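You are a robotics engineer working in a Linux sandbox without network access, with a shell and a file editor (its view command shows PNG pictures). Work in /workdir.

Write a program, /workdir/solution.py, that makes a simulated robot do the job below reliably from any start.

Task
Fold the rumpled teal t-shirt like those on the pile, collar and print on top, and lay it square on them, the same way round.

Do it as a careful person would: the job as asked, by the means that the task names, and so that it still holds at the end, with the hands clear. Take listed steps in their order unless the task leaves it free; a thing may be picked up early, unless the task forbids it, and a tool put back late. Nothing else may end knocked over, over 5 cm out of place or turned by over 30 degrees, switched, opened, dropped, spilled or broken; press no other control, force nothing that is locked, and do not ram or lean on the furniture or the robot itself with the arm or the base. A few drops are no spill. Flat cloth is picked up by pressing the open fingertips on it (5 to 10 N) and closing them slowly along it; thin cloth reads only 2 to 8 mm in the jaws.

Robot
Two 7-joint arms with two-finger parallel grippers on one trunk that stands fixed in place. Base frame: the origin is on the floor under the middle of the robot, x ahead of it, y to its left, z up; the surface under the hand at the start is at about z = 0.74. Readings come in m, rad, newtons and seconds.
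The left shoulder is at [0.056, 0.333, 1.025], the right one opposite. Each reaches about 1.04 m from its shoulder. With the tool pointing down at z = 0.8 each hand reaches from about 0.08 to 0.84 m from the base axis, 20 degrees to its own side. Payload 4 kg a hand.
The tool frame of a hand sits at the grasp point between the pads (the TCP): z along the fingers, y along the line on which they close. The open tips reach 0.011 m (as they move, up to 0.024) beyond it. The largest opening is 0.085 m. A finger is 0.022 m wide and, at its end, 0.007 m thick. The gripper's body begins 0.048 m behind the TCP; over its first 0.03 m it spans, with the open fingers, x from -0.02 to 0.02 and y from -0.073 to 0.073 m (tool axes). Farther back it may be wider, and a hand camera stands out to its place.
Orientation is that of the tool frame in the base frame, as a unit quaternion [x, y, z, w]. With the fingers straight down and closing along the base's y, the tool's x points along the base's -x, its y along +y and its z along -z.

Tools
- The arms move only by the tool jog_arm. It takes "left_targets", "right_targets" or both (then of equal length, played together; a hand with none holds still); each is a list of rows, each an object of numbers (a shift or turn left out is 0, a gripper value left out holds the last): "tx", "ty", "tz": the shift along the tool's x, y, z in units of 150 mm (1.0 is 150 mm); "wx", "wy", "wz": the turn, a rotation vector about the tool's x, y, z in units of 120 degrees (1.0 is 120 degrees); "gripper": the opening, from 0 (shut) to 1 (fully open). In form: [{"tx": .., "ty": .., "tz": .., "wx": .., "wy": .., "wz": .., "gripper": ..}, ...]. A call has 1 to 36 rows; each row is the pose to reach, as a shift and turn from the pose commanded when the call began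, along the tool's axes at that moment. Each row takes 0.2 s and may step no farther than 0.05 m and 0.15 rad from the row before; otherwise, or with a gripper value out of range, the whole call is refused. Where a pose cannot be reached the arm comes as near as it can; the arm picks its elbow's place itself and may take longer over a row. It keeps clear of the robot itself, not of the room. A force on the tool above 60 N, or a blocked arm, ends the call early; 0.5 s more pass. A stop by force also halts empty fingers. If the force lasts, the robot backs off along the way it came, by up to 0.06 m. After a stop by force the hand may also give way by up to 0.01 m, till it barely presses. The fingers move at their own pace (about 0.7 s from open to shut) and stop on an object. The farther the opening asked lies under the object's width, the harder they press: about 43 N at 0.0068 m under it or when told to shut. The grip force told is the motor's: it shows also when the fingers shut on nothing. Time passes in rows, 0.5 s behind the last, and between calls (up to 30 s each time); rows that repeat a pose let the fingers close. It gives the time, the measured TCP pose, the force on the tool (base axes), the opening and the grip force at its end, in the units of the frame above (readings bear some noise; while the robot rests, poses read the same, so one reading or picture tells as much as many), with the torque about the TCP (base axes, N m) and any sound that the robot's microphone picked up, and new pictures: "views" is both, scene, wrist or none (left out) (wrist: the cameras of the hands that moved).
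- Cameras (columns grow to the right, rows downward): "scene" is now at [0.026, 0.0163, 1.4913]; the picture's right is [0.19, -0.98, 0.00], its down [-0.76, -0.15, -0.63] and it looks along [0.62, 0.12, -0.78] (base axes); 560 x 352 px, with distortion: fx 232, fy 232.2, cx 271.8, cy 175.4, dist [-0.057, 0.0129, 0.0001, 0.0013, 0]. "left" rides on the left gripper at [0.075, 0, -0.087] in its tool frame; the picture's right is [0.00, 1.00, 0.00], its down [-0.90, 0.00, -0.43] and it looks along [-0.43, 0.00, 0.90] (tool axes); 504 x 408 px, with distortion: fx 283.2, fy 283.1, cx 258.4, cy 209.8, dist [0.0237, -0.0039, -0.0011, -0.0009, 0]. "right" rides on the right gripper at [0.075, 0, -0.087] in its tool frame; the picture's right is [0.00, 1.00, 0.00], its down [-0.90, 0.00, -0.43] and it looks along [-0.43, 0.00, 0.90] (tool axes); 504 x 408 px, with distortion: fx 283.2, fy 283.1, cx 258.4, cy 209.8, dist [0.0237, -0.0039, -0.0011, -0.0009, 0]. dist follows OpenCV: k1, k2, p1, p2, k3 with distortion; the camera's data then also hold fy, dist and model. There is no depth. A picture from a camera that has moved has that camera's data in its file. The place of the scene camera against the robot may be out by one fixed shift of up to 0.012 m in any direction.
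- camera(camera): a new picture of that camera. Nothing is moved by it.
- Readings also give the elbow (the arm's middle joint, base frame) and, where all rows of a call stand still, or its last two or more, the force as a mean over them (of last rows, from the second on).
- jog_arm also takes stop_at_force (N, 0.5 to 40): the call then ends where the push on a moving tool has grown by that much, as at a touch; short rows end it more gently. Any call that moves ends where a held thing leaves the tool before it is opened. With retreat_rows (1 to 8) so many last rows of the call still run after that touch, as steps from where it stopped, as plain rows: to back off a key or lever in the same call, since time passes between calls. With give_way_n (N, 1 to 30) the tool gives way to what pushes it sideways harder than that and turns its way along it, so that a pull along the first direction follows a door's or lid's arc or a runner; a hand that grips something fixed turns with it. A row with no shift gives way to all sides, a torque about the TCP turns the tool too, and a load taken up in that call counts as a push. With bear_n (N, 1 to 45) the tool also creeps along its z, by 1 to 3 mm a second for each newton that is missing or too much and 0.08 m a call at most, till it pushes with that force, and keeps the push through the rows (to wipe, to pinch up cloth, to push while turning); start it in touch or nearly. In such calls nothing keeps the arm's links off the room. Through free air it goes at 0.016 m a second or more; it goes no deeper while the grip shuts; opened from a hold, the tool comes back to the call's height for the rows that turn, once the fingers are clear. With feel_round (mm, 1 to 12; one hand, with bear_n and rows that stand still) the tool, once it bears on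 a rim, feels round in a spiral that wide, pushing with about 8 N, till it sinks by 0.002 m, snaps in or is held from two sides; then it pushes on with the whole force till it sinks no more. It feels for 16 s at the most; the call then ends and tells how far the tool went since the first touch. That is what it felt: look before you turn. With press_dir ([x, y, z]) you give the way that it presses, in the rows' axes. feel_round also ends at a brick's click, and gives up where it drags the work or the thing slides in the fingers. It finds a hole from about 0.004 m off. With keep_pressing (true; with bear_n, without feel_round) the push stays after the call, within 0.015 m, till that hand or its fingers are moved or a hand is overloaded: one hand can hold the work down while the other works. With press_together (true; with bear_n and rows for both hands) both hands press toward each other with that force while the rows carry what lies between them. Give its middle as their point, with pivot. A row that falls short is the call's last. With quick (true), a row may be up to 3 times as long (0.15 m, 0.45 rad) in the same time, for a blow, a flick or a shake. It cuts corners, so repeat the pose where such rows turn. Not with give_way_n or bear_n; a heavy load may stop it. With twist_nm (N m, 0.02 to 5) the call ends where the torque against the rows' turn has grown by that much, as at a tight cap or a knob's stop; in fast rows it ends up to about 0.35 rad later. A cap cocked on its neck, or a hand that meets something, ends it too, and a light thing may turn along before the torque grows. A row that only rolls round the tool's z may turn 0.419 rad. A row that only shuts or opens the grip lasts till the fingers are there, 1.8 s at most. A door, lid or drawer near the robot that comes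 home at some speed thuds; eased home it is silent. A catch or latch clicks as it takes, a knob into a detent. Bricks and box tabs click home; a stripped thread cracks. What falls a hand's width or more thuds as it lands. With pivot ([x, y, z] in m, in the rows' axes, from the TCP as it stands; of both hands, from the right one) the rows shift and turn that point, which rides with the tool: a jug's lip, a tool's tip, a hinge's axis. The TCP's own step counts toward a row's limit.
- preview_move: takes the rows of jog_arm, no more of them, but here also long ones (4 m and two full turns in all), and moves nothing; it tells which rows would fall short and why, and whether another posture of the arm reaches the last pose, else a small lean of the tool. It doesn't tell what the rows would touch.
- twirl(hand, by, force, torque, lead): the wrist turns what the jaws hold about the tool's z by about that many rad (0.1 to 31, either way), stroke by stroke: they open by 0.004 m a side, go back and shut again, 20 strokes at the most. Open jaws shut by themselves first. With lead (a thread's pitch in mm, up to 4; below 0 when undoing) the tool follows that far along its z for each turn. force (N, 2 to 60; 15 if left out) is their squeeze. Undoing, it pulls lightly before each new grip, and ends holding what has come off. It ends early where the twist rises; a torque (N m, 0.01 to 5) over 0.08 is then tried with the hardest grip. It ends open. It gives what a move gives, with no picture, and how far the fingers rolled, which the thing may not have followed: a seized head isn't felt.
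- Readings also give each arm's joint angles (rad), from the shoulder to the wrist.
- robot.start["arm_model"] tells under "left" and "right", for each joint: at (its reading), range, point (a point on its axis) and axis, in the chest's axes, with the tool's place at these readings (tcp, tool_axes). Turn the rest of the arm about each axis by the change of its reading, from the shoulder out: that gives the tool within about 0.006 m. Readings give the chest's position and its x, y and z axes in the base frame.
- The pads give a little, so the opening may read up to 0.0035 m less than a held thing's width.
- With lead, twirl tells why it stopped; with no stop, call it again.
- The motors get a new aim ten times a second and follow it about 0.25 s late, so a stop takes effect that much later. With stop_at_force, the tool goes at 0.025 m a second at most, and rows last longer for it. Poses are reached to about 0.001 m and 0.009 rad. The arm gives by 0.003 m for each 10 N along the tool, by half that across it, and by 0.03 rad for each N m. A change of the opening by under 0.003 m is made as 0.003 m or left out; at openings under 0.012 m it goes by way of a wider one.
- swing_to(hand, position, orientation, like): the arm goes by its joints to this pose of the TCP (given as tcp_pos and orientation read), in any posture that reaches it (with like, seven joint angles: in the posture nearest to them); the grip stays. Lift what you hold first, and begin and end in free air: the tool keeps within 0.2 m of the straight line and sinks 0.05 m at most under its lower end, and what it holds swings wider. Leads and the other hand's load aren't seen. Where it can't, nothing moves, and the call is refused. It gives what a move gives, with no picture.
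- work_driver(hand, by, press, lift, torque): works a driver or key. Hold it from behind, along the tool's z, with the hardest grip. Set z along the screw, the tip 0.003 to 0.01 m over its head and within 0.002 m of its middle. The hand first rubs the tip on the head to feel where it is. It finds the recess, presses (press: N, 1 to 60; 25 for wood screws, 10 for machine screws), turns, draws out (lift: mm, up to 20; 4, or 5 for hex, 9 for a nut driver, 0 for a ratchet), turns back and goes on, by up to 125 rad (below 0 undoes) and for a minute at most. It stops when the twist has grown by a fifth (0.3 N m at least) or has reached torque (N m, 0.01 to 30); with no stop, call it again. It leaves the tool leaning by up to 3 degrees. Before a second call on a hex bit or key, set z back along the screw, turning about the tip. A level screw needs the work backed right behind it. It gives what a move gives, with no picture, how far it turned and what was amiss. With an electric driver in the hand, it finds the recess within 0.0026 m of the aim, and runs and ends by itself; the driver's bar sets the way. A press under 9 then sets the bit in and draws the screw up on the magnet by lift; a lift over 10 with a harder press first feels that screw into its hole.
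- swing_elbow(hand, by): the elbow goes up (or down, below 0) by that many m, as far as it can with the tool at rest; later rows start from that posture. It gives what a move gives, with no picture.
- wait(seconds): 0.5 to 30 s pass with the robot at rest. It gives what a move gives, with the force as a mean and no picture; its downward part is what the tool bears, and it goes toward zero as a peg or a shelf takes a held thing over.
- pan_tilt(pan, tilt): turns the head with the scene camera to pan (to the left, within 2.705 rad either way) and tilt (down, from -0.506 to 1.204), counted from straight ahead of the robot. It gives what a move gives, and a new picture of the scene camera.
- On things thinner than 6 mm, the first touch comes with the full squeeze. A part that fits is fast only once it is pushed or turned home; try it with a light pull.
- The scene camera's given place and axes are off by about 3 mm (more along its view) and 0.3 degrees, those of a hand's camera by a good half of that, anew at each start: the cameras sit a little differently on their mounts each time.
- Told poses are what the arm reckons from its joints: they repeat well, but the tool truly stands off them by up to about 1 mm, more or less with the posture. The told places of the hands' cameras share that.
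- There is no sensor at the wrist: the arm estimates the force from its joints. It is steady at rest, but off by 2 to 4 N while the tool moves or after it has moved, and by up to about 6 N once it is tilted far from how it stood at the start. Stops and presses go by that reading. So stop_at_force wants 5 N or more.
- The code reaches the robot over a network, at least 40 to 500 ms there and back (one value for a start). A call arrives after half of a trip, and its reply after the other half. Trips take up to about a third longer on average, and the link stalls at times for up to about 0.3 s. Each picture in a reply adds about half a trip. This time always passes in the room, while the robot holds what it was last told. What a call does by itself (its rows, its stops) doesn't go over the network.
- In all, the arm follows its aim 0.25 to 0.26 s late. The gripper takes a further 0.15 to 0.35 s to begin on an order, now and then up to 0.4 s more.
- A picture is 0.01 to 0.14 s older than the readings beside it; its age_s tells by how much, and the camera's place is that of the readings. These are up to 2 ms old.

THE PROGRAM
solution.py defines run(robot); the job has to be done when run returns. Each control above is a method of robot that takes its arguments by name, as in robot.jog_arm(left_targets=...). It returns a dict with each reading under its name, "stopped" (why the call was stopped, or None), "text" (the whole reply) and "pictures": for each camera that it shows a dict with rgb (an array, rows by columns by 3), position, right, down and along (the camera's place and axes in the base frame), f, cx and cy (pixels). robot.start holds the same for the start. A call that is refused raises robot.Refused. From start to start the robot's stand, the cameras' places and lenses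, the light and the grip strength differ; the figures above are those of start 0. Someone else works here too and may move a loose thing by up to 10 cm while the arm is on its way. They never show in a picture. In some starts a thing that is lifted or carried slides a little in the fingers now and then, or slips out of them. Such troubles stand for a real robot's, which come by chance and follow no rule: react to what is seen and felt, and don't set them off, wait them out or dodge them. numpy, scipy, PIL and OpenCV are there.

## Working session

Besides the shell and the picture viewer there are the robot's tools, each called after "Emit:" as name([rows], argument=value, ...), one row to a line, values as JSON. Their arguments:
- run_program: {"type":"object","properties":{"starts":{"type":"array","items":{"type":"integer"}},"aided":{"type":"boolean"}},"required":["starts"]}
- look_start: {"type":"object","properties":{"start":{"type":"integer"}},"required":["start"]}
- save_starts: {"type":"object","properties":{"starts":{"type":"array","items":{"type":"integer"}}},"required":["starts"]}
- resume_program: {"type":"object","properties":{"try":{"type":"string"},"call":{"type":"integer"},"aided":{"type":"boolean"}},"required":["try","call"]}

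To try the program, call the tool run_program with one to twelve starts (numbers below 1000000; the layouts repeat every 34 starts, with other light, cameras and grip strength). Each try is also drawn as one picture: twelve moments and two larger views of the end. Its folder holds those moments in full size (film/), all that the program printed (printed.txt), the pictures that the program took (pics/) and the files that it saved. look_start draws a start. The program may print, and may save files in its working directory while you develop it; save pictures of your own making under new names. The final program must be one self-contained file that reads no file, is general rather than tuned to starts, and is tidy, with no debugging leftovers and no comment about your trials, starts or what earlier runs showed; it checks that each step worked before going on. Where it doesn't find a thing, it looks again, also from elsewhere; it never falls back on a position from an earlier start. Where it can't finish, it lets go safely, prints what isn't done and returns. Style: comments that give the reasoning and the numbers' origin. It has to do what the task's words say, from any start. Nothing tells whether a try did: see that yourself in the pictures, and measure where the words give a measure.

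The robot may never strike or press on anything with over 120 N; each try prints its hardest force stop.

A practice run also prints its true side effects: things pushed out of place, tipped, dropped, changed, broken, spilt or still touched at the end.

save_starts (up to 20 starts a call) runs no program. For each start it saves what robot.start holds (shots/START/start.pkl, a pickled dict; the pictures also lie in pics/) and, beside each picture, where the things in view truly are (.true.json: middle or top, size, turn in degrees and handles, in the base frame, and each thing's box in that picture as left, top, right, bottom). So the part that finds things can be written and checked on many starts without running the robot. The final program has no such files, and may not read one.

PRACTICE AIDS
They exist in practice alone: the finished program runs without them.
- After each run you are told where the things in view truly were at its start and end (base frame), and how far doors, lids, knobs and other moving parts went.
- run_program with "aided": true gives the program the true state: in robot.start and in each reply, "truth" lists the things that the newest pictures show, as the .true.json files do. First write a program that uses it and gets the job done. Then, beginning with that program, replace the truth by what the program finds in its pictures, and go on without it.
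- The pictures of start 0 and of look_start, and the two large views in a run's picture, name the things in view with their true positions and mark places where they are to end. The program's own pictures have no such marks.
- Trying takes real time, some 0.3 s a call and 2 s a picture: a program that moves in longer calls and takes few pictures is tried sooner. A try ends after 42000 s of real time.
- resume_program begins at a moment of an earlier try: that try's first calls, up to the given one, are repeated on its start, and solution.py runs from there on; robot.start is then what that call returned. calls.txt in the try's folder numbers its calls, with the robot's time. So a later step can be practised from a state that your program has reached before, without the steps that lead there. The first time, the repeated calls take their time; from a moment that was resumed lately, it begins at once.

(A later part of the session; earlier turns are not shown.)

```bash
cd /workdir/dev; ls; wc -l core.py work.py; cat core.py
```

```text
a1.py
a2.py
a3.py
a4.py
a5.py
cal.py
cam.py
cloth.py
core.py
dbg.py
e1.py
e2.py
e3.py
elb.py
feat.py
heaps.pkl
j.py
j2.py
j3.py
j4.py
jit.py
kin.py
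lib0.py
m0.png
m1.png
m2.png
mkheap.py
mkvar.py
mock.py
ms.py
off.py
offc.py
old
p1.py
p2.py
p3.py
p4.py
p5.py
p6.py
prof.py
run.py
sh.py
t.png
t1.png
v1.py
v10.py
v2.py
v3.py
v4.py
v5.py
v6.py
v7.py
v8.py
v9.py
var.py
work.py
x1.py
x2.py
x3.py
x4.py
  514 core.py
  599 work.py
 1113 total
"""Fold a rumpled t-shirt like those on a pile, and lay it square on them.

Gravity does the work: a shirt that hangs taut between two pinches is flat, and laid down while the
hands move along, it stays flat. So the shirt is
  1. hung by its chest, which brings out one corner of the hem and then the other,
  2. hung by the hem and laid on the table, print up,
  3. hung by the shoulders and laid again, till it lies even,
  4. hung by the cross fold and laid down halved,
  5. hung by one side fold and laid to and fro on the pile, which folds both sides under.
It is looked at before each step and at the end, and what has not turned out well is done again.
The folds are placed by the pile's own size and print. Lengths are in m and angles in rad.
"""
import contextlib
import itertools
import math

import cv2
import numpy as np
from scipy import ndimage, stats
from scipy.spatial.transform import Rotation

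HANDS = ("left", "right")
SIDE = {"left": 1, "right": -1}
OTHER = {"left": "right", "right": "left"}
SHOULDER = {h: np.array([0.056, 0.333 * SIDE[h], 1.025]) for h in HANDS}
UPPER_ARM, FOREARM, HAND = 0.421, 0.314, 0.3095   # between the joints of the arm model
SHUT_TIP = 0.0247                                 # shut fingertips beyond the TCP
FULL_OPEN = 0.085
PINCH_OPEN = 0.045                                # gathers a ridge of about a finger's width


class Upset(Exception):
    """A step did not go as planned; the work is taken up again from a new look."""


class Missed(Upset):
    """A pinch came to nothing, with no harm done: it can be tried again."""


class Lost(Upset):
    """The shirt is not on the table's free part."""


class OutOfTime(Exception):
    """It is too late to begin another round."""


def unit(v):
    v = np.asarray(v, float)
    return v / max(np.linalg.norm(v), 1e-9)


def heading(v):
    return math.atan2(v[1], v[0])


def along(angle):
    return np.array([math.cos(angle), math.sin(angle)])


def wrap(angle, period=2 * math.pi):
    return (angle + period / 2) % period - period / 2


def turn(rotvec):
    return Rotation.from_rotvec(rotvec).as_matrix()


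# ---------------------------------------------------------------- moving

def tip_length(opening):
    """How far the tips stand beyond the TCP: they swing on links 0.057 m long."""
    return 0.011 + 0.0571 * (math.sqrt(1 - ((opening / 2 - 0.0051) / 0.0571) ** 2) - 0.7556)


def comfortable(arm, fingers, longest):
    """Whether an arm from shoulder to wrist, elbow up, is short of its stretch, its fold and its
    wrist's stop (which lies at 2.04 rad)."""
    span, radial = np.linalg.norm(arm), unit(arm[:2])
    if not 0.28 < span < longest:
        return False
    dip = math.acos((span ** 2 + FOREARM ** 2 - UPPER_ARM ** 2) / (2 * span * FOREARM))
    rise = math.atan2(arm[2], arm[:2] @ radial) - dip
    return np.append(radial * math.cos(rise), math.sin(rise)) @ fingers > math.cos(1.85)


def tool_pose(hand, spot):
    """The TCP pose for a spot: (fingertips x, y, z, heading of the hand camera, opening,
    lean toward x, lean toward y). The hand leans further where the arm needs it."""
    tips, length = spot[:3], tip_length(spot[4])
    axes = turn([spot[6], -spot[5], 0]) @ turn([0, 0, spot[3]]) @ np.diag([1., -1., -1.])
    out = tips - SHOULDER[hand]
    hinge = unit(np.cross(axes[:, 2], out))
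    most = math.acos(np.clip(unit(out) @ axes[:, 2], -1, 1))
    if np.linalg.norm(out - axes[:, 2] * (HAND + length)) <= 0.28:
        most = -0.6
    # Far out the elbow straightens rather than the wrist, which spins when it comes into line.
    longest = np.clip(np.linalg.norm(out) - 0.32, 0.71, 0.73)

    def fits(angle):
        fingers = turn(hinge * angle) @ axes[:, 2]
        return comfortable(out - fingers * (HAND + length), fingers, longest)

    if not fits(0):
        low, high = 0., most
        for angle in np.linspace(0, most, 16)[1:]:
            if fits(angle):
                high = angle
                break
            low = angle
        for _ in range(5):
            middle = (low + high) / 2
            low, high = (low, middle) if fits(middle) else (middle, high)
        axes = turn(hinge * high) @ axes
    return tips - axes[:, 2] * length, axes


def spot_to_see(hand, point, height, yaw, grip, lean=(0, 0)):
    """The spot, so high above a point, from which the hand's camera shows the point well clear of
    the fingers: 0.17 rad inward of the tool's axis, where the fingers begin at 0.54 rad."""
    spot = to(point[:2], point[2] + height, yaw, grip, lean)
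    for _ in range(8):
        tcp, axes = tool_pose(hand, spot)
        camera, ray = tcp + axes @ [0.075, 0, -0.087], axes @ [-math.sin(0.17), 0, math.cos(0.17)]
        spot[:2] += 0.4 * (point - camera - ray * (point[2] - camera[2]) / min(ray[2], -0.5))[:2]
    return spot


def to(xy=None, z=None, yaw=None, grip=None, lean=None):
    """A waypoint; what is left out stays as it was."""
    xy = (None, None) if xy is None else xy
    lean = (None, None) if lean is None else lean
    return np.array([xy[0], xy[1], z, yaw, grip, lean[0], lean[1]], float)


def pair(middle, angle, span, z, yaw=None):
    """Waypoints for both hands, `span` apart on a line that heads for the left one."""
    return {h: to(middle + along(angle) * SIDE[h] * span / 2, z, yaw) for h in HANDS}


def corner_yaw(hand, tip, out):
    """The fingers close across a corner; but beyond 0.7 m, where the hand has to lean, across the arm,
    so that both tips still come down on the table."""
    arm = tip - SHOULDER[hand][:2]
    if np.linalg.norm(arm) > 0.7:
        return heading(arm)
    return wrap(heading(out) - 0.2 * SIDE[hand], math.pi) + 0.2 * SIDE[hand]


class Arms:
    """Turns waypoints of the fingertips into the rows of jog_arm."""

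    def __init__(self, robot):
        self.robot = robot
        self.read, self.pictures = dict(robot.start), {}
        self.aim = {h: self.measured(h) for h in HANDS}
        self.spot = {h: self.spot_now(h, FULL_OPEN) for h in HANDS}

    def measured(self, hand):
        return (np.array(self.read[hand + "_tcp_pos"], float),
                Rotation.from_quat(self.read[hand + "_orientation"]).as_matrix())

    def tips(self, hand):
        tcp, axes = self.measured(hand)
        return tcp + axes[:, 2] * tip_length(self.opening(hand))

    def opening(self, hand):
        return min(FULL_OPEN, max(0., self.read[hand + "_opening"]))

    def spot_now(self, hand, grip):
        """The spot at which a hand stands; one that was told to shut stays so."""
        axes = self.measured(hand)[1]
        lean = unit(axes[:2, 2]) * math.acos(np.clip(-axes[2, 2], -1, 1))
        yaw = heading(turn([lean[1], -lean[0], 0]).T @ axes[:, 0])
        return np.array([*self.tips(hand), yaw, self.opening(hand) * (grip > 0.001), *lean])

    def twisted(self, hand):
        """Whether the upper arm or the forearm has rolled far from the posture of swing()."""
        joints = self.read[hand + "_joint angles"]
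        return max(abs(joints[2]), abs(joints[4])) > 1

    def take(self, reply):
        self.read.update(reply)
        self.pictures.update(reply.get("pictures") or {})
        return reply

    def swing(self, hand, spot):
        """Go by the joints into the elbow-up posture whose wrist has room to roll both ways."""
        tcp, axes = tool_pose(hand, spot)
        self.take(self.robot.swing_to(hand=hand, position=tcp.tolist(),
                                      orientation=Rotation.from_matrix(axes).as_quat().tolist(),
                                      like=[0, 0.3, 0, 1.6, 0, 1.25, 0]))
        self.aim[hand], self.spot[hand] = (tcp, axes), spot

    def route(self, ways, pace):
        """The spots of the rows, for hands that pass their waypoints together."""
        rows, here = [], {h: self.spot[h] for h in ways}
        for leg in zip(*ways.values()):
            goal = {h: np.where(np.isnan(w), here[h], w) for h, w in zip(ways, leg)}
            far = max(max(np.linalg.norm((goal[h] - here[h])[:3]), 0.4 * np.abs(goal[h] - here[h])[3:].max())
                      for h in ways)
            shares = np.linspace(0, 1, 2 + int(far / 0.02))
            spots = lambda share: {h: here[h] + (goal[h] - here[h]) * share for h in ways}
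            poses = [{h: tool_pose(h, s) for h, s in spots(share).items()} for share in shares]
            cost = np.cumsum([0] + [max(max(gap(a[h], b[h], pace) for h in ways), 1e-6)
                                    for a, b in zip(poses, poses[1:])])
            count = math.ceil(cost[-1])
            rows += [spots(np.interp(cost[-1] * k / count, cost, shares)) for k in range(1, count + 1)]
            here = goal
        return rows

    def move(self, ways, pace=0.046, views=None, **how):
        """Play waypoints, {hand: [to(...), ...]}. Returns the last reply."""
        rows, last = [], dict(self.aim)
        for spots in self.route(ways, pace):
            poses = {h: tool_pose(h, s) for h, s in spots.items()}
            parts = math.ceil(max(gap(last[h], poses[h], 0.049, 0.148) for h in ways) + 1e-9)
            rows += [{h: (blend(last[h], poses[h], k / parts), spots[h]) for h in ways}
                     for k in range(1, parts + 1)]
            last = poses
        return self.play(rows, views, **how)

    def squeeze(self, hands):
        """Press with 8 N, within what picks up cloth, and shut the fingers by 0.005 m a row meanwhile.
        The hands sway by a millimetre, as a row that only shuts would halt between the steps."""
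        steps = round(max(self.spot[h][4] for h in hands) / 0.0055)
        rows = []
        for k, share in enumerate([1, 1, *np.linspace(1, 0, steps + 1), 0]):
            spots = {h: self.spot[h] * [1, 1, 1, 1, share, 1, 1] for h in hands}
            for spot in spots.values():
                spot[:2] += along(spot[3]) * 0.001 * (k % 2)
            rows.append({h: (tool_pose(h, s), s) for h, s in spots.items()})
        return self.play(rows, "scene", bear_n=8)

    def play(self, rows, views, **how):
        ways = rows[0]
        for first in range(0, len(rows), 36):
            part = rows[first:first + 36]
            call = {h + "_targets": [as_row(self.aim[h], row[h][0], row[h][1][4]) for row in part] for h in ways}
            if views and first + 36 >= len(rows):
                call["views"] = views
            reply = self.take(self.robot.jog_arm(**call, **how))
            short = [h for h in ways if gap(part[-1][h][0], self.measured(h), 0.02, 0.15) > 1]
            for h in ways:
                self.aim[h], self.spot[h] = part[-1][h][0], part[-1][h][1].copy()
                if reply["stopped"] or "bear_n" in how or short:
                    self.aim[h] = self.measured(h)
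                    self.spot[h][:3] = self.tips(h)
            if "stop_at_force" in how and "as much as" in (reply["stopped"] or ""):
                break
            if reply["stopped"] or (short and "bear_n" not in how):
                for h in ways:
                    self.spot[h] = self.spot_now(h, self.spot[h][4])
                raise Upset(reply["stopped"] or f"the {short[0]} arm fell short")
        return reply


def gap(a, b, step, angle=0.138):
    """How many rows lie between two poses."""
    return max(np.linalg.norm(b[0] - a[0]) / step, Rotation.from_matrix(a[1].T @ b[1]).magnitude() / angle)


def blend(a, b, share):
    return a[0] + (b[0] - a[0]) * share, a[1] @ turn(Rotation.from_matrix(a[1].T @ b[1]).as_rotvec() * share)


def as_row(origin, pose, opening):
    shift = origin[1].T @ (pose[0] - origin[0]) / 0.15
    twist = Rotation.from_matrix(origin[1].T @ pose[1]).as_rotvec() / math.radians(120)
    values = [*shift, *twist, np.clip(opening / FULL_OPEN, 0, 1)]
    return dict(zip(("tx", "ty", "tz", "wx", "wy", "wz", "gripper"), map(float, values)))


# ---------------------------------------------------------------- seeing

CELL = 0.0025                                     # of the plan view; a scene pixel covers about 0.003 m
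PLAN = np.stack(np.meshgrid(np.arange(0.05, 1.15, CELL), np.arange(-0.6, 0.85, CELL), indexing="ij"), -1)


def pixels(picture, points):
    """Where points of the base frame fall in a picture; far outside if out of its view."""
    ray = (points - np.asarray(picture["position"])) @ np.array(
        [picture["right"], picture["down"], picture["along"]]).T
    depth = np.maximum(ray[..., 2], 1e-3)
    x, y = ray[..., 0] / depth, ray[..., 1] / depth
    k1, k2, p1, p2, k3 = picture["dist"]
    r2 = np.minimum(x * x + y * y, 3)
    radial = 1 + r2 * (k1 + r2 * (k2 + r2 * k3))
    u = picture["f"] * (x * radial + 2 * p1 * x * y + p2 * (r2 + 2 * x * x)) + picture["cx"]
    v = picture["fy"] * (y * radial + p1 * (r2 + 2 * y * y) + 2 * p2 * x * y) + picture["cy"]
    return np.clip(np.stack([u, v], -1), -3000, 3000).astype(np.float32)


def disc(radius):
    return cv2.getStructuringElement(cv2.MORPH_ELLIPSE, (2 * round(radius) + 1,) * 2)


def morph(mask, kind, metres):
    return cv2.morphologyEx(mask.astype(np.uint8), kind, disc(metres / CELL)) > 0


def teal_pixels(rgb):
    """Against the pale table and walls the cloth has about half as much red as green, and under
    0.6 of their brightness; shadows and the black fingers keep the table's hue."""
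    rgb = cv2.GaussianBlur(rgb.astype(np.float32), (0, 0), 0.7)
    bright = rgb.sum(2)
    rgb = rgb / np.median(rgb[bright > 0.7 * np.percentile(bright, 97)], 0)
    soft = cv2.GaussianBlur(rgb, (0, 0), 1.0)
    core = soft[..., 0] + 0.015 < 0.4 * (soft[..., 1] + soft[..., 2])
    core = cv2.morphologyEx(core.astype(np.uint8), cv2.MORPH_OPEN, disc(1))
    return (cv2.dilate(core, disc(2)) > 0) & (rgb[..., 0] < 0.52)


def level(z):
    return np.dstack([PLAN, np.full(PLAN.shape[:2], z)])


def lay_out(picture, image, points):
    """What an image of a picture's size shows at a grid of points."""
    return cv2.remap(image.astype(np.float32), pixels(picture, points), None, cv2.INTER_LINEAR)


class View:
    """Pictures laid out on a grid of points: cloth, print and what can be seen. Each picture comes
    with a mask of the pixels to leave out, and each point is taken from the nearest camera."""

    def __init__(self, points, *shots):
        self.shots, self.points = shots, points
        teal, nearest = None, np.full(points.shape[:2], np.inf)
        for picture, hidden in shots:
            shown = lay_out(picture, teal_pixels(picture["rgb"]), points) > 0.5
            distance = np.linalg.norm(points - picture["position"], axis=-1)
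            better = (lay_out(picture, ~hidden, points) > 0.5) & (distance < nearest)
            nearest[better] = distance[better]
            teal = shown if teal is None else np.where(better, shown, teal)
        self.seen = np.isfinite(nearest)
        # The print's strokes are under 0.015 m wide, so closing the cloth over them finds them.
        self.cloth = ndimage.binary_fill_holes(morph(teal, cv2.MORPH_CLOSE, 0.0075))
        self.print = morph(self.cloth, cv2.MORPH_ERODE, 0.005) & ~teal & self.seen


class Box:
    """A rectangle on the table: its middle, the way its length runs, its length and its width."""

    def __init__(self, middle, angle, length=0., width=0.):
        self.middle, self.angle, self.length, self.width = np.array(middle), angle, length, width
        self.axes = np.array([along(angle), along(angle + math.pi / 2)])

    def point(self, lengthwise, leftward):
        return self.middle + np.array([lengthwise, leftward]) @ self.axes

    def local(self, points):
        return (points - self.middle) @ self.axes.T

    def corners(self):
        return np.array([self.point(a * self.length / 2, b * self.width / 2)
                         for a, b in ((1, 1), (1, -1), (-1, -1), (-1, 1))])

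    def mask(self, margin=0.):
        return (np.abs(self.local(PLAN)) < np.array([self.length, self.width]) / 2 + margin).all(-1)


def box_across(left, right):
    return Box((left + right) / 2, heading(left - right) - math.pi / 2, 0, np.linalg.norm(left - right))


def box_round(mask, angle):
    """The tightest rectangle round a mask whose length runs about along the angle."""
    points = PLAN[mask].astype(np.float32)
    box = Box((0, 0), angle + wrap(math.radians(cv2.minAreaRect(points)[2]) - angle, math.pi / 2))
    low, high = box.local(points).min(0), box.local(points).max(0)
    return Box(box.point(*(low + high) / 2), box.angle, *(high - low + CELL / 2))


def largest(mask):
    labels, count = ndimage.label(mask)
    if not count:
        return mask
    return labels == 1 + np.argmax(np.bincount(labels.ravel())[1:])


def area(mask):
    return mask.sum() * CELL ** 2


def within(point, radius):
    return np.linalg.norm(PLAN - point, axis=-1) < radius


def solid_points(mask):
    points = PLAN[morph(mask, cv2.MORPH_OPEN, CELL)]
    if len(points) < 20:
        raise Missed("there is no cloth where a corner should be")
    return points


def tip_of(mask, direction):
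    """The outermost point of a mask along a direction, and the way its corner points."""
    points = solid_points(mask)
    reach = points @ unit(direction)
    outer = points[reach > reach.max() - 0.004]
    tip = outer[np.argmin(np.linalg.norm(outer - outer.mean(0), axis=1))]
    return tip, unit(tip - points[np.linalg.norm(points - tip, axis=1) < 0.05].mean(0))


def farthest(mask, middle):
    """The point of a mask that is farthest from a middle, and the way to it."""
    points = solid_points(mask)
    tip = points[np.argmax(np.linalg.norm(points - middle, axis=1))]
    return tip, unit(tip - middle)


def shirt_in(view):
    """The largest piece of cloth in a view, if that is the size of a palm at least."""
    mask = largest(morph(view.cloth, cv2.MORPH_OPEN, 0.005))
    if area(mask) < 0.004:
        raise Lost("the shirt is not to be seen on the table")
    return view.cloth & morph(mask, cv2.MORPH_DILATE, 0.01)


def corner_toward(direction):
    return lambda view: tip_of(shirt_in(view), direction)


def lettering(view, mask):
    """The points of the print on a piece of cloth, or None where none shows."""
    marks = view.print & mask
    marks &= largest(morph(marks, cv2.MORPH_DILATE, 0.025))
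    return PLAN[marks] if area(marks) > 0.0001 else None


def slant(letters, frame):
    """How far the lines of print climb along a frame for each metre to its left."""
    lengthwise, leftward = np.linalg.eigh(np.cov(frame.local(letters).T))[1][:, 1]
    return math.tan(math.atan2(lengthwise, leftward))


def reach_of(mask, frame, stations, side):
    """How far a mask reaches to the left (1) or right (-1) of a frame at stations along it."""
    local = frame.local(PLAN[mask])
    return np.array([(side * local[np.abs(local[:, 0] - s) < 0.004, 1]).max(initial=0) for s in stations])


def edge_of(mask, frame, first, last, side):
    """The straight line through that stretch of the outline, as its distance from the frame's
    middle and its heading, and how far the outline commonly strays from it."""
    stations = np.linspace(first, last, 21)
    reach = reach_of(mask, frame, stations, side)
    slope, offset = stats.theilslopes(reach, stations, method="joint")[:2]
    stray = np.percentile(np.abs(reach - offset - slope * stations), 80)
    return offset, frame.angle + side * math.atan(slope), stray


def neckline(mask, frame):
    """How far to the left of a frame and how far ahead the middle between the collar's tips lies.
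    They stand out of the outline level with each other, 0.14 m apart, with a dip between them."""
    stations = np.arange(-0.13, 0.131, 0.005)
    tops = reach_of(mask, Box(frame.middle, frame.angle + math.pi / 2), stations, -1)
    left, dip, right = tops[28:], tops[14:-14], tops[:-28]
    best = np.argmax(left + right - dip - np.abs(left - right) / 2)
    return stations[14 + best], (left + right)[best] / 2


def shoulders(mask, letters, angle):
    """The two points at which to pinch the shoulders, or None unless both lie out. They end 0.21 m from
    the neck, and where the outline has dropped 0.09 m under the collar it is no longer theirs."""
    middle = letters.mean(0)
    # A slant of the print is mostly a turn of the whole chest, and for the rest a shear.
    frame = Box(middle, angle - 0.7 * np.clip(slant(letters, Box(middle, angle)), -0.3, 0.3))
    across = Box(middle, frame.angle + math.pi / 2)
    collar = reach_of(mask, across, np.linspace(-0.1, 0.1, 21), -1).max()
    ends = []
    for side in (1, -1):
        stations = side * np.arange(0.09, 0.22, 0.005)
        tops = reach_of(mask, across, stations, -1)
        on_shoulder = np.flatnonzero((np.hypot(stations, collar - tops) < 0.21) & (collar - tops < 0.09))
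        # The collar lies 0.18 m over the print, unless it is turned under or something lies beyond it.
        if not (len(on_shoulder) and 0.11 < collar < 0.22):
            return None
        edge = frame.point(tops[on_shoulder[-1]], stations[on_shoulder[-1]])
        ends.append(edge + unit(middle - edge) * 0.022)
    return ends


def table_edge(view, picture, start, axis, sign, stretch):
    """The first long straight step in brightness met on the way out from a point on the table."""
    grey = np.log(5 + lay_out(picture, picture["rgb"].mean(2), view.points))
    step = np.abs(np.roll(grey, 2, axis) - np.roll(grey, -2, axis))
    bare = morph(view.seen & ~morph(view.cloth, cv2.MORPH_DILATE, 0.01), cv2.MORPH_ERODE, 0.01)
    bare &= np.abs(PLAN[..., 1 - axis] - start[1 - axis]) < stretch
    profile = np.ma.median(np.ma.array(step, mask=~bare), axis=1 - axis).filled(0) * (bare.sum(1 - axis) > 30)
    places = PLAN[:, 0, 0] if axis == 0 else PLAN[0, :, 1]
    profile[(places - start[axis]) * sign < 0.1] = 0
    # The floor is a third darker than the table or more; shadows make steps of a few per cent.
    steps = np.flatnonzero(profile > 0.15)
    if not len(steps):
        raise Upset("the table's edge is not to be seen")
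    first = steps[0] if sign > 0 else steps[-1]
    return places[np.argmax(profile * (np.abs(places - places[first]) < 0.015))]


def height_of(first, second, points, lowest):
    """The height of a patterned level surface over the points: that at which two pictures, taken
    from different places, show the same there."""
    def likeness(z):
        grid = np.dstack([points[None], np.full((1, len(points)), z)])
        a, b = (lay_out(p, cv2.GaussianBlur(p["rgb"][..., 0], (0, 0), 1.5), grid)[0] for p in (first, second))
        return np.corrcoef(a, b)[0, 1]

    heights = lowest + np.arange(0, 0.15, 0.002)
    scores = np.nan_to_num([likeness(z) for z in heights])
    if scores.max() < 0.7:
        raise Upset("the print on the pile is not to be seen")
    return heights[np.argmax(scores)]
```

```bash
cd /workdir/dev; sed -n 1,330p work.py
```

```text
# ---------------------------------------------------------------- the job

INSET = 0.02                  # of a pinch from the cloth's edge: a finger's width
HANG = 0.71                   # height at which a shirt, two piles long, hangs free
BODY = 1.6                    # a spread shirt's width over a folded one's
DEPTH = 0.72                  # of the table, less a margin to the wall behind it
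NEAREST = 0.34                # least x at which the arms can hold the shirt at its full height
PANS = (0.15, -0.1, 0.4)      # the head's; each has the whole table in view
PATIENCE = 480                # s, the time of two rounds; after it no new round is begun


class Job:
    """The work goes through the stages unseen, rumpled, spread, halved, stacked and done."""

    def __init__(self, robot):
        self.robot, self.arms = robot, Arms(robot)
        self.stage, self.setbacks = "unseen", 0
        self.pans = itertools.cycle(PANS)
        self.table = 0.74         # till it has been felt
        self.near = self.right = self.mid = None          # the table's edges, and its free part's middle
        self.pile = self.pile_top = self.print_to_fold = self.print_points = None
        self.collar = None        # the way it heads, where the shirt was laid down so
        self.shaken = 0           # how often it has hung by its shoulders since it hung by its hem
        self.pats = []            # places along the pile that are still to be pressed

    # ---- looking

    def shot(self, camera):
        """A camera's latest picture, and the pixels in which the robot may hide things."""
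        picture = self.arms.pictures[camera]
        hidden = np.zeros(picture["rgb"].shape[:2], np.uint8)
        if camera != "scene":
            tcp, axes = self.arms.measured(camera)
            hidden[int(pixels(picture, tcp + axes @ [0.013, 0, SHUT_TIP + 0.003])[1]):] = 1
            return picture, hidden > 0
        # Each arm, with its hand and camera, fits into a chain of balls of 0.07 m radius.
        for hand in HANDS:
            tcp, axes = self.arms.measured(hand)
            chain = [SHOULDER[hand], np.array(self.arms.read[hand + "_elbow"]), tcp - axes[:, 2] * HAND,
                     tcp - axes[:, 2] * 0.1, tcp + axes @ [0.07, 0, -0.11], tcp - axes[:, 2] * 0.03]
            for point in np.vstack([np.linspace(a, b, 12) for a, b in zip(chain, chain[1:])]):
                depth = (point - picture["position"]) @ picture["along"]
                if depth > 0.1:
                    middle = tuple(map(int, pixels(picture, point)))
                    cv2.circle(hidden, middle, int(picture["f"] * 0.07 / depth), 1, -1)
        return picture, hidden > 0

    def view(self, *cameras, above=0.005):
        """The table's top as the cameras' latest pictures show it, with the pile left out."""
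        shots = [self.shot(camera) for camera in cameras]
        view = View(level(self.table + above), *shots)
        covered = np.zeros(PLAN.shape[:2], np.uint8)
        for picture, _ in shots:
            eye, foot = np.array(picture["position"]), self.pile.corners()
            top = eye[:2] + (foot - eye[:2]) * (eye[2] - self.table - above) / max(eye[2] - self.pile_top, 0.05)
            cells = ((np.vstack([foot, top]) - PLAN[0, 0]) / CELL)[:, ::-1].astype(np.int32)
            cv2.fillConvexPoly(covered, cv2.convexHull(cells), 1)
        # The scene camera's place may be out by 0.012 m, which slanting rays make twice as much.
        covered = morph(covered, cv2.MORPH_DILATE, 0.025 if "scene" in cameras else 0.015)
        # What hangs over the table's edges cannot be pinched.
        x, y = PLAN[..., 0], PLAN[..., 1]
        covered |= (x < self.near + 0.01) | (x > self.near + DEPTH) | (y < self.right + 0.01)
        view.cloth &= ~covered
        view.seen &= ~covered
        return view

    def check_unmoved(self, before, points):
        """The arms can hide cloth but not add any: new cloth near the points means that it was moved.
        A shift of 0.03 m bares more than the 0.002 square metres that are let pass."""
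        fresh = self.view("scene").cloth & before.seen & ~morph(before.cloth, cv2.MORPH_DILATE, 0.015)
        fresh &= np.any([within(point, 0.3) for point in points], axis=0)
        if area(fresh) > 0.002:
            raise Missed("the shirt has been moved")

    def park(self, hand):
        """Beside the table's free part, and out of the scene camera's way."""
        return to((0.42, 0.42 * SIDE[hand]), self.table + 0.3, 0, PINCH_OPEN, (0, 0))

    def clear_view(self):
        for hand in reversed(HANDS):
            if self.arms.twisted(hand):
                self.arms.swing(hand, self.park(hand))
        self.arms.move({h: [self.park(h)] for h in HANDS}, views="scene")

    def turn_head(self):
        self.arms.take(self.robot.pan_tilt(pan=next(self.pans), tilt=0.95))

    def find_shirt(self):
        """The view and the shirt in it, from other pans if need be; None if it is not on the table."""
        self.clear_view()
        for _ in PANS:
            view = self.view("scene")
            with contextlib.suppress(Lost):
                return view, shirt_in(view)
            self.turn_head()
        return None

    def overlook(self, middle, angle, yaw, grip=PINCH_OPEN):
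        """The shirt and its print as both hand cameras, 0.3 m apart on a line that heads for the left
        one, see them from 0.5 m up. That is true to about 0.003 m, unlike the scene camera."""
        points = {h: np.append(middle + along(angle) * SIDE[h] * 0.15, self.table) for h in HANDS}
        self.arms.move({h: [spot_to_see(h, points[h], 0.4, yaw, grip)] for h in HANDS}, views="both")
        view = self.view(*HANDS)
        mask = shirt_in(view)
        return mask, lettering(view, mask)

    def survey(self):
        """Find the table's free part, its height, and the pile."""
        arms = self.arms
        for hand in HANDS:
            arms.swing(hand, to((0.48, 0.3 * SIDE[hand]), self.table + 0.28, 0, FULL_OPEN, (0, 0)))
        self.turn_head()
        # Raised and held out, the left arm lets the head see under it.
        arms.move({"left": [to((0.7, 0.2), 1.2, grip=PINCH_OPEN)], "right": [self.park("right")]}, views="scene")
        view = View(level(self.table), self.shot("scene"))
        labels, count = ndimage.label(view.cloth)
        blobs = sorted((labels == k for k in range(1, count + 1)), key=area)[-2:]
        if len(blobs) < 2 or area(blobs[0]) < 0.01:
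            raise Upset("the shirt and the pile are not both to be seen")
        # The pile is the one that fills its rectangle, as far as the arms let it be seen.
        heap, pile = sorted(blobs, key=lambda m: area(m & view.seen) / area(box_round(m, 0).mask(CELL) & view.seen))
        middle, picture = PLAN[heap].mean(0), arms.pictures["scene"]
        self.near = table_edge(view, picture, middle, 0, -1, 0.25)
        self.right = table_edge(view, picture, (self.near + 0.12, middle[1]), 1, -1, 0.1)
        self.table = self.touch("right", (self.near + 0.15, self.right + 0.08), self.table + 0.02)
        self.pile = box_round(pile, 0)
        aside, above = (self.look_at_pile(leftward, 0)[0] for leftward in (-0.2, -0.02))
        self.pile_top = height_of(aside, above, PLAN[self.pile.mask(-0.07)], self.table)
        self.measure_pile()
        self.mid = (self.right + self.pile.middle[1] - self.pile.width / 2) / 2
        self.stage = "rumpled"

    def touch(self, hand, xy, above):
        """The height of what lies under xy, felt with the fingertips and the least force that can be told."""
        self.arms.move({hand: [to(xy, above + 0.1), to(z=above)]})
        if not self.arms.move({hand: [to(z=above - 0.07)]}, pace=0.005, stop_at_force=5)["stopped"]:
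            raise Upset("felt no table where it should be")
        height = self.arms.tips(hand)[2]
        self.arms.move({hand: [to(z=height + 0.1)]})
        return height

    def look_at_pile(self, leftward=0., yaw=math.pi / 2):
        """From 0.55 m up, by default with the picture's long side along the pile."""
        spot = spot_to_see("left", np.append(self.pile.point(-0.04, leftward), self.table), 0.46, yaw, 0)
        self.arms.move({"left": [spot], "right": [self.park("right")]}, views="both")
        return self.shot("left")

    def measure_pile(self):
        """The top shirt's outline and print. Its rounded edges are widest some 0.005 m under its top.
        A pile that is found well off its last place may be seen in part, and is looked at again."""
        for _ in range(4):
            view = View(level(self.pile_top - 0.005), self.look_at_pile())
            mask = largest(morph(view.cloth & view.seen & self.pile.mask(0.04), cv2.MORPH_OPEN, 0.005))
            letters = lettering(view, morph(mask, cv2.MORPH_ERODE, 0.02))
            if letters is None:
                raise Upset("the print on the pile is not to be seen")
            last, self.pile = self.pile, box_round(mask, 0)
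            if self.pile.mask()[~last.mask(0.03)].sum() == 0:
                break
        self.print_to_fold = self.pile.length / 2 + self.pile.local(letters.mean(0))[0]
        self.print_points = len(letters)

    # ---- handling

    def close_on(self, points, surface):
        """Press the open tips on the cloth at {hand: xy} and close them along it."""
        arms = self.arms
        # Counted from where the hands truly are, the way down ends 0.007 m up whatever they have sagged.
        for hand in points:
            arms.aim[hand] = arms.measured(hand)
        arms.move({h: [to(xy, surface + 0.045), to(z=surface + 0.007)] for h, xy in points.items()})
        arms.squeeze(list(points))
        for hand in points:
            if not self.holds(hand):
                raise Missed(f"the {hand} fingers closed on nothing")

    def holds(self, hand):
        """Told to shut, yet open by half of what the thinnest pinch reads."""
        return self.arms.spot[hand][4] < 0.001 < self.arms.opening(hand)

    def take_corner(self, hand, choose, radii=(0.06,), above=0.005):
        """Pinch the corner that choose(view) gives as (tip, the way it points), with a closer look
        for each radius that it is sought in. The other hand stays as it is."""
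        for tries_left in (2, 1, 0):
            try:
                before = self.view("scene")
                tip, out = choose(self.view("scene", above=above))
                for radius in radii:
                    yaw = corner_yaw(hand, tip, out)
                    spot = spot_to_see(hand, np.append(tip, self.table), 0.08 + 1.5 * radius, yaw, PINCH_OPEN)
                    self.arms.move({hand: [spot]}, views="both")
                    self.check_unmoved(before, [tip])
                    view = self.view(hand)
                    tip, way = tip_of(view.cloth & view.seen & within(tip, radius), out)
                self.close_on({hand: tip - unit(way + out) * INSET}, self.table)
                self.check_unmoved(before, [tip])
                return
            except Missed:
                if not tries_left:
                    raise
                self.let_go([hand])

    def pick_up(self, points, yaw):
        """Pinch a point with each hand. Returns their distance."""
        before = self.view("scene")
        self.arms.move({h: [to(xy, self.table + 0.12, yaw, lean=(0, 0))] for h, xy in points.items()}, views="scene")
        self.check_unmoved(before, points.values())
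        self.close_on(points, self.table)
        self.check_unmoved(before, points.values())
        return np.linalg.norm(points["left"] - points["right"])

    def let_go(self, hands, park=True):
        """Open, wait the 0.8 s that the fingers may take, back off along them, and rise."""
        ways = {}
        for hand in hands:
            here, back = self.arms.spot[hand][:3], -self.arms.aim[hand][1][:, 2]
            steps = [here + back * distance for distance in (0.002, 0.004, 0.006, 0.008, 0.07)]
            ways[hand] = [to(p[:2], p[2], grip=0.03) for p in steps] + [to(z=steps[-1][2] + 0.07)]
            if park:
                ways[hand].append(self.park(hand))
        self.arms.move(ways, views="scene")

    def abreast(self, x, span, height, yaw=None):
        """Waypoints for both hands side by side, so high over the middle of the table's free part."""
        return pair(np.array([x, self.mid]), math.pi / 2, span, self.table + height, yaw)

    def carry(self, *pairs, **how):
        reply = self.arms.move({h: [p[h] for p in pairs] for h in HANDS}, **how)
        if not all(map(self.holds, HANDS)):
            raise Upset("the shirt has slipped from a hand")
        return reply

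    def span(self):
        return np.linalg.norm(self.arms.tips("left") - self.arms.tips("right"))

    def stretch(self, middle, angle, height, yaw, least, most):
        """Lift by both hands and draw them apart till the cloth is taut. The stop lies well over the
        force's error of 4 N, and the knit gives by 0.03 m under it, so the hands ease off by that."""
        z = self.table + height
        self.carry(pair(middle, angle, min(least, self.span()), z, yaw))
        if not self.carry(pair(middle, angle, most, z), pace=0.005, stop_at_force=7, views="scene")["stopped"]:
            return most
        span = self.span() - 0.03
        self.carry(pair(middle, angle, span, z), views="scene")
        return span

    def put_down(self):
        """Lay whatever hangs from the hands on the table, drawn out, and let go of it."""
        arms = self.arms
        held = [h for h in HANDS if self.holds(h) and arms.spot[h][2] > self.table + 0.1]
        if held:
            hand, self.collar, self.stage = max(held, key=arms.opening), None, "rumpled"
            # Side by side over the table's middle, the arms are out of each other's way.
            ways = self.abreast(0.5, 0.3, 0.5, 0)
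            for h in HANDS:
                ways[h][4:] = 0 if h == hand else PINCH_OPEN, 0, 0
            arms.move({h: [to(z=arms.spot[h][2] + 0.03, grip=ways[h][4]), ways[h]] for h in HANDS})
            self.trail(hand)
            arms.move({hand: [to((self.near + 0.15, self.mid + 0.2 * SIDE[hand]), self.table + 0.05)]})
        self.let_go(HANDS, park=False)

    # ---- spreading

    def chest(self, view):
        """The tip of the lobe that bears the print, as the collar lies just beyond the lettering."""
        mask = shirt_in(view)
        letters = lettering(view, mask)
        if letters is not None:
            return farthest(mask & within(letters.mean(0), 0.09), PLAN[mask].mean(0))
        return farthest(mask, PLAN[mask].mean(0)) if self.collar is None else tip_of(mask, along(self.collar))

    def take_chest(self):
        """Pinch the shirt near its collar, on a heap whose lobes stand some 0.025 m high. Returns the hand."""
        self.clear_view()
        hand = "left" if self.chest(self.view("scene", above=0.025))[0][1] > 0.02 else "right"
        self.take_corner(hand, self.chest, (0.09, 0.03), above=0.025)
        return hand

    def take_off_pile(self):
        """Pinch the shirt on the pile beside its collar, so that one corner of the hem will hang lowest;
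        further in after a miss. On so soft a bed the fingers take the top layers alone. Returns the hand."""
        xy, surface = self.pile.point(*np.array([0.1, -0.07]) / (1 + self.setbacks)), self.pile_top + 0.015
        self.arms.move({"left": [to(xy, surface + 0.13, 0, PINCH_OPEN, (0, 0))]})
        self.close_on({"left": xy}, surface)
        self.arms.move({"left": [to(z=surface + 0.33)]})
        return "left"

    def trail(self, hand):
        """Let the shirt hang from one hand, then draw out two thirds of it, going down no faster than
        along, so that its lowest corner lies alone on the other hand's side."""
        side, free = SIDE[hand], OTHER[hand]
        way = [to(z=min(self.arms.spot[hand][2] + 0.15, self.table + HANG)),
               to((0.55, self.mid - 0.19 * side), self.table + HANG, 0, lean=(0, 0)),
               to((0.55, self.mid + 0.29 * side), self.table + 0.29)]
        self.arms.move({hand: way, free: [self.park(free)] * 3}, views="scene")
        if not self.holds(hand):
            raise Upset("the shirt has slipped from the hand")

    def take_hem(self, upper):
        """From the chest in one hand to one corner of the hem in each."""
        lower = OTHER[upper]
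        # The shirt is laid toward the robot and askew, which brings the free corner to the upper hand's side.
        skew = -0.26 * SIDE[lower]
        end = np.array([self.near + 0.08, self.mid - 0.04 * SIDE[lower]])
        first_corner, other_corner = corner_toward((0, SIDE[lower])), corner_toward(along(skew + 0.45 * SIDE[lower]))
        afresh = True
        for _ in range(5):
            # Hung by its chest, a shirt's lowest point is a corner of the hem.
            if afresh:
                self.trail(upper)
            self.take_corner(lower, first_corner if afresh else other_corner)
            # Hung by chest and corner, some 0.55 m apart, its lowest point is the hem's other corner,
            # less than the hem's width under the hands: lay it down so.
            span = self.stretch(end + along(skew) * 0.48, skew + math.pi / 2, 0.48, 0, 0.44, 0.72)
            self.carry(pair(end, skew + math.pi / 2, span, self.table + 0.06), views="scene")
            ahead, aside = Box(self.arms.tips(lower)[:2], skew).local(other_corner(self.view("scene"))[0])
            # A corner that lies more toward the chest than ahead belongs to a sleeve. One that lies much
            # closer than the hem is wide tells that the hand has a bunch; it had better take that one.
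            of_hem = abs(aside) < ahead
            if of_hem and 0.55 < math.hypot(ahead, aside) / (BODY * self.pile.width) < 1.15:
                self.let_go([upper])
                self.take_corner(upper, other_corner)
                return
            self.let_go([lower])
            afresh = not (afresh and of_hem)
        raise Upset("the corners of the hem do not come free")

    def print_faces_robot(self, x):
```

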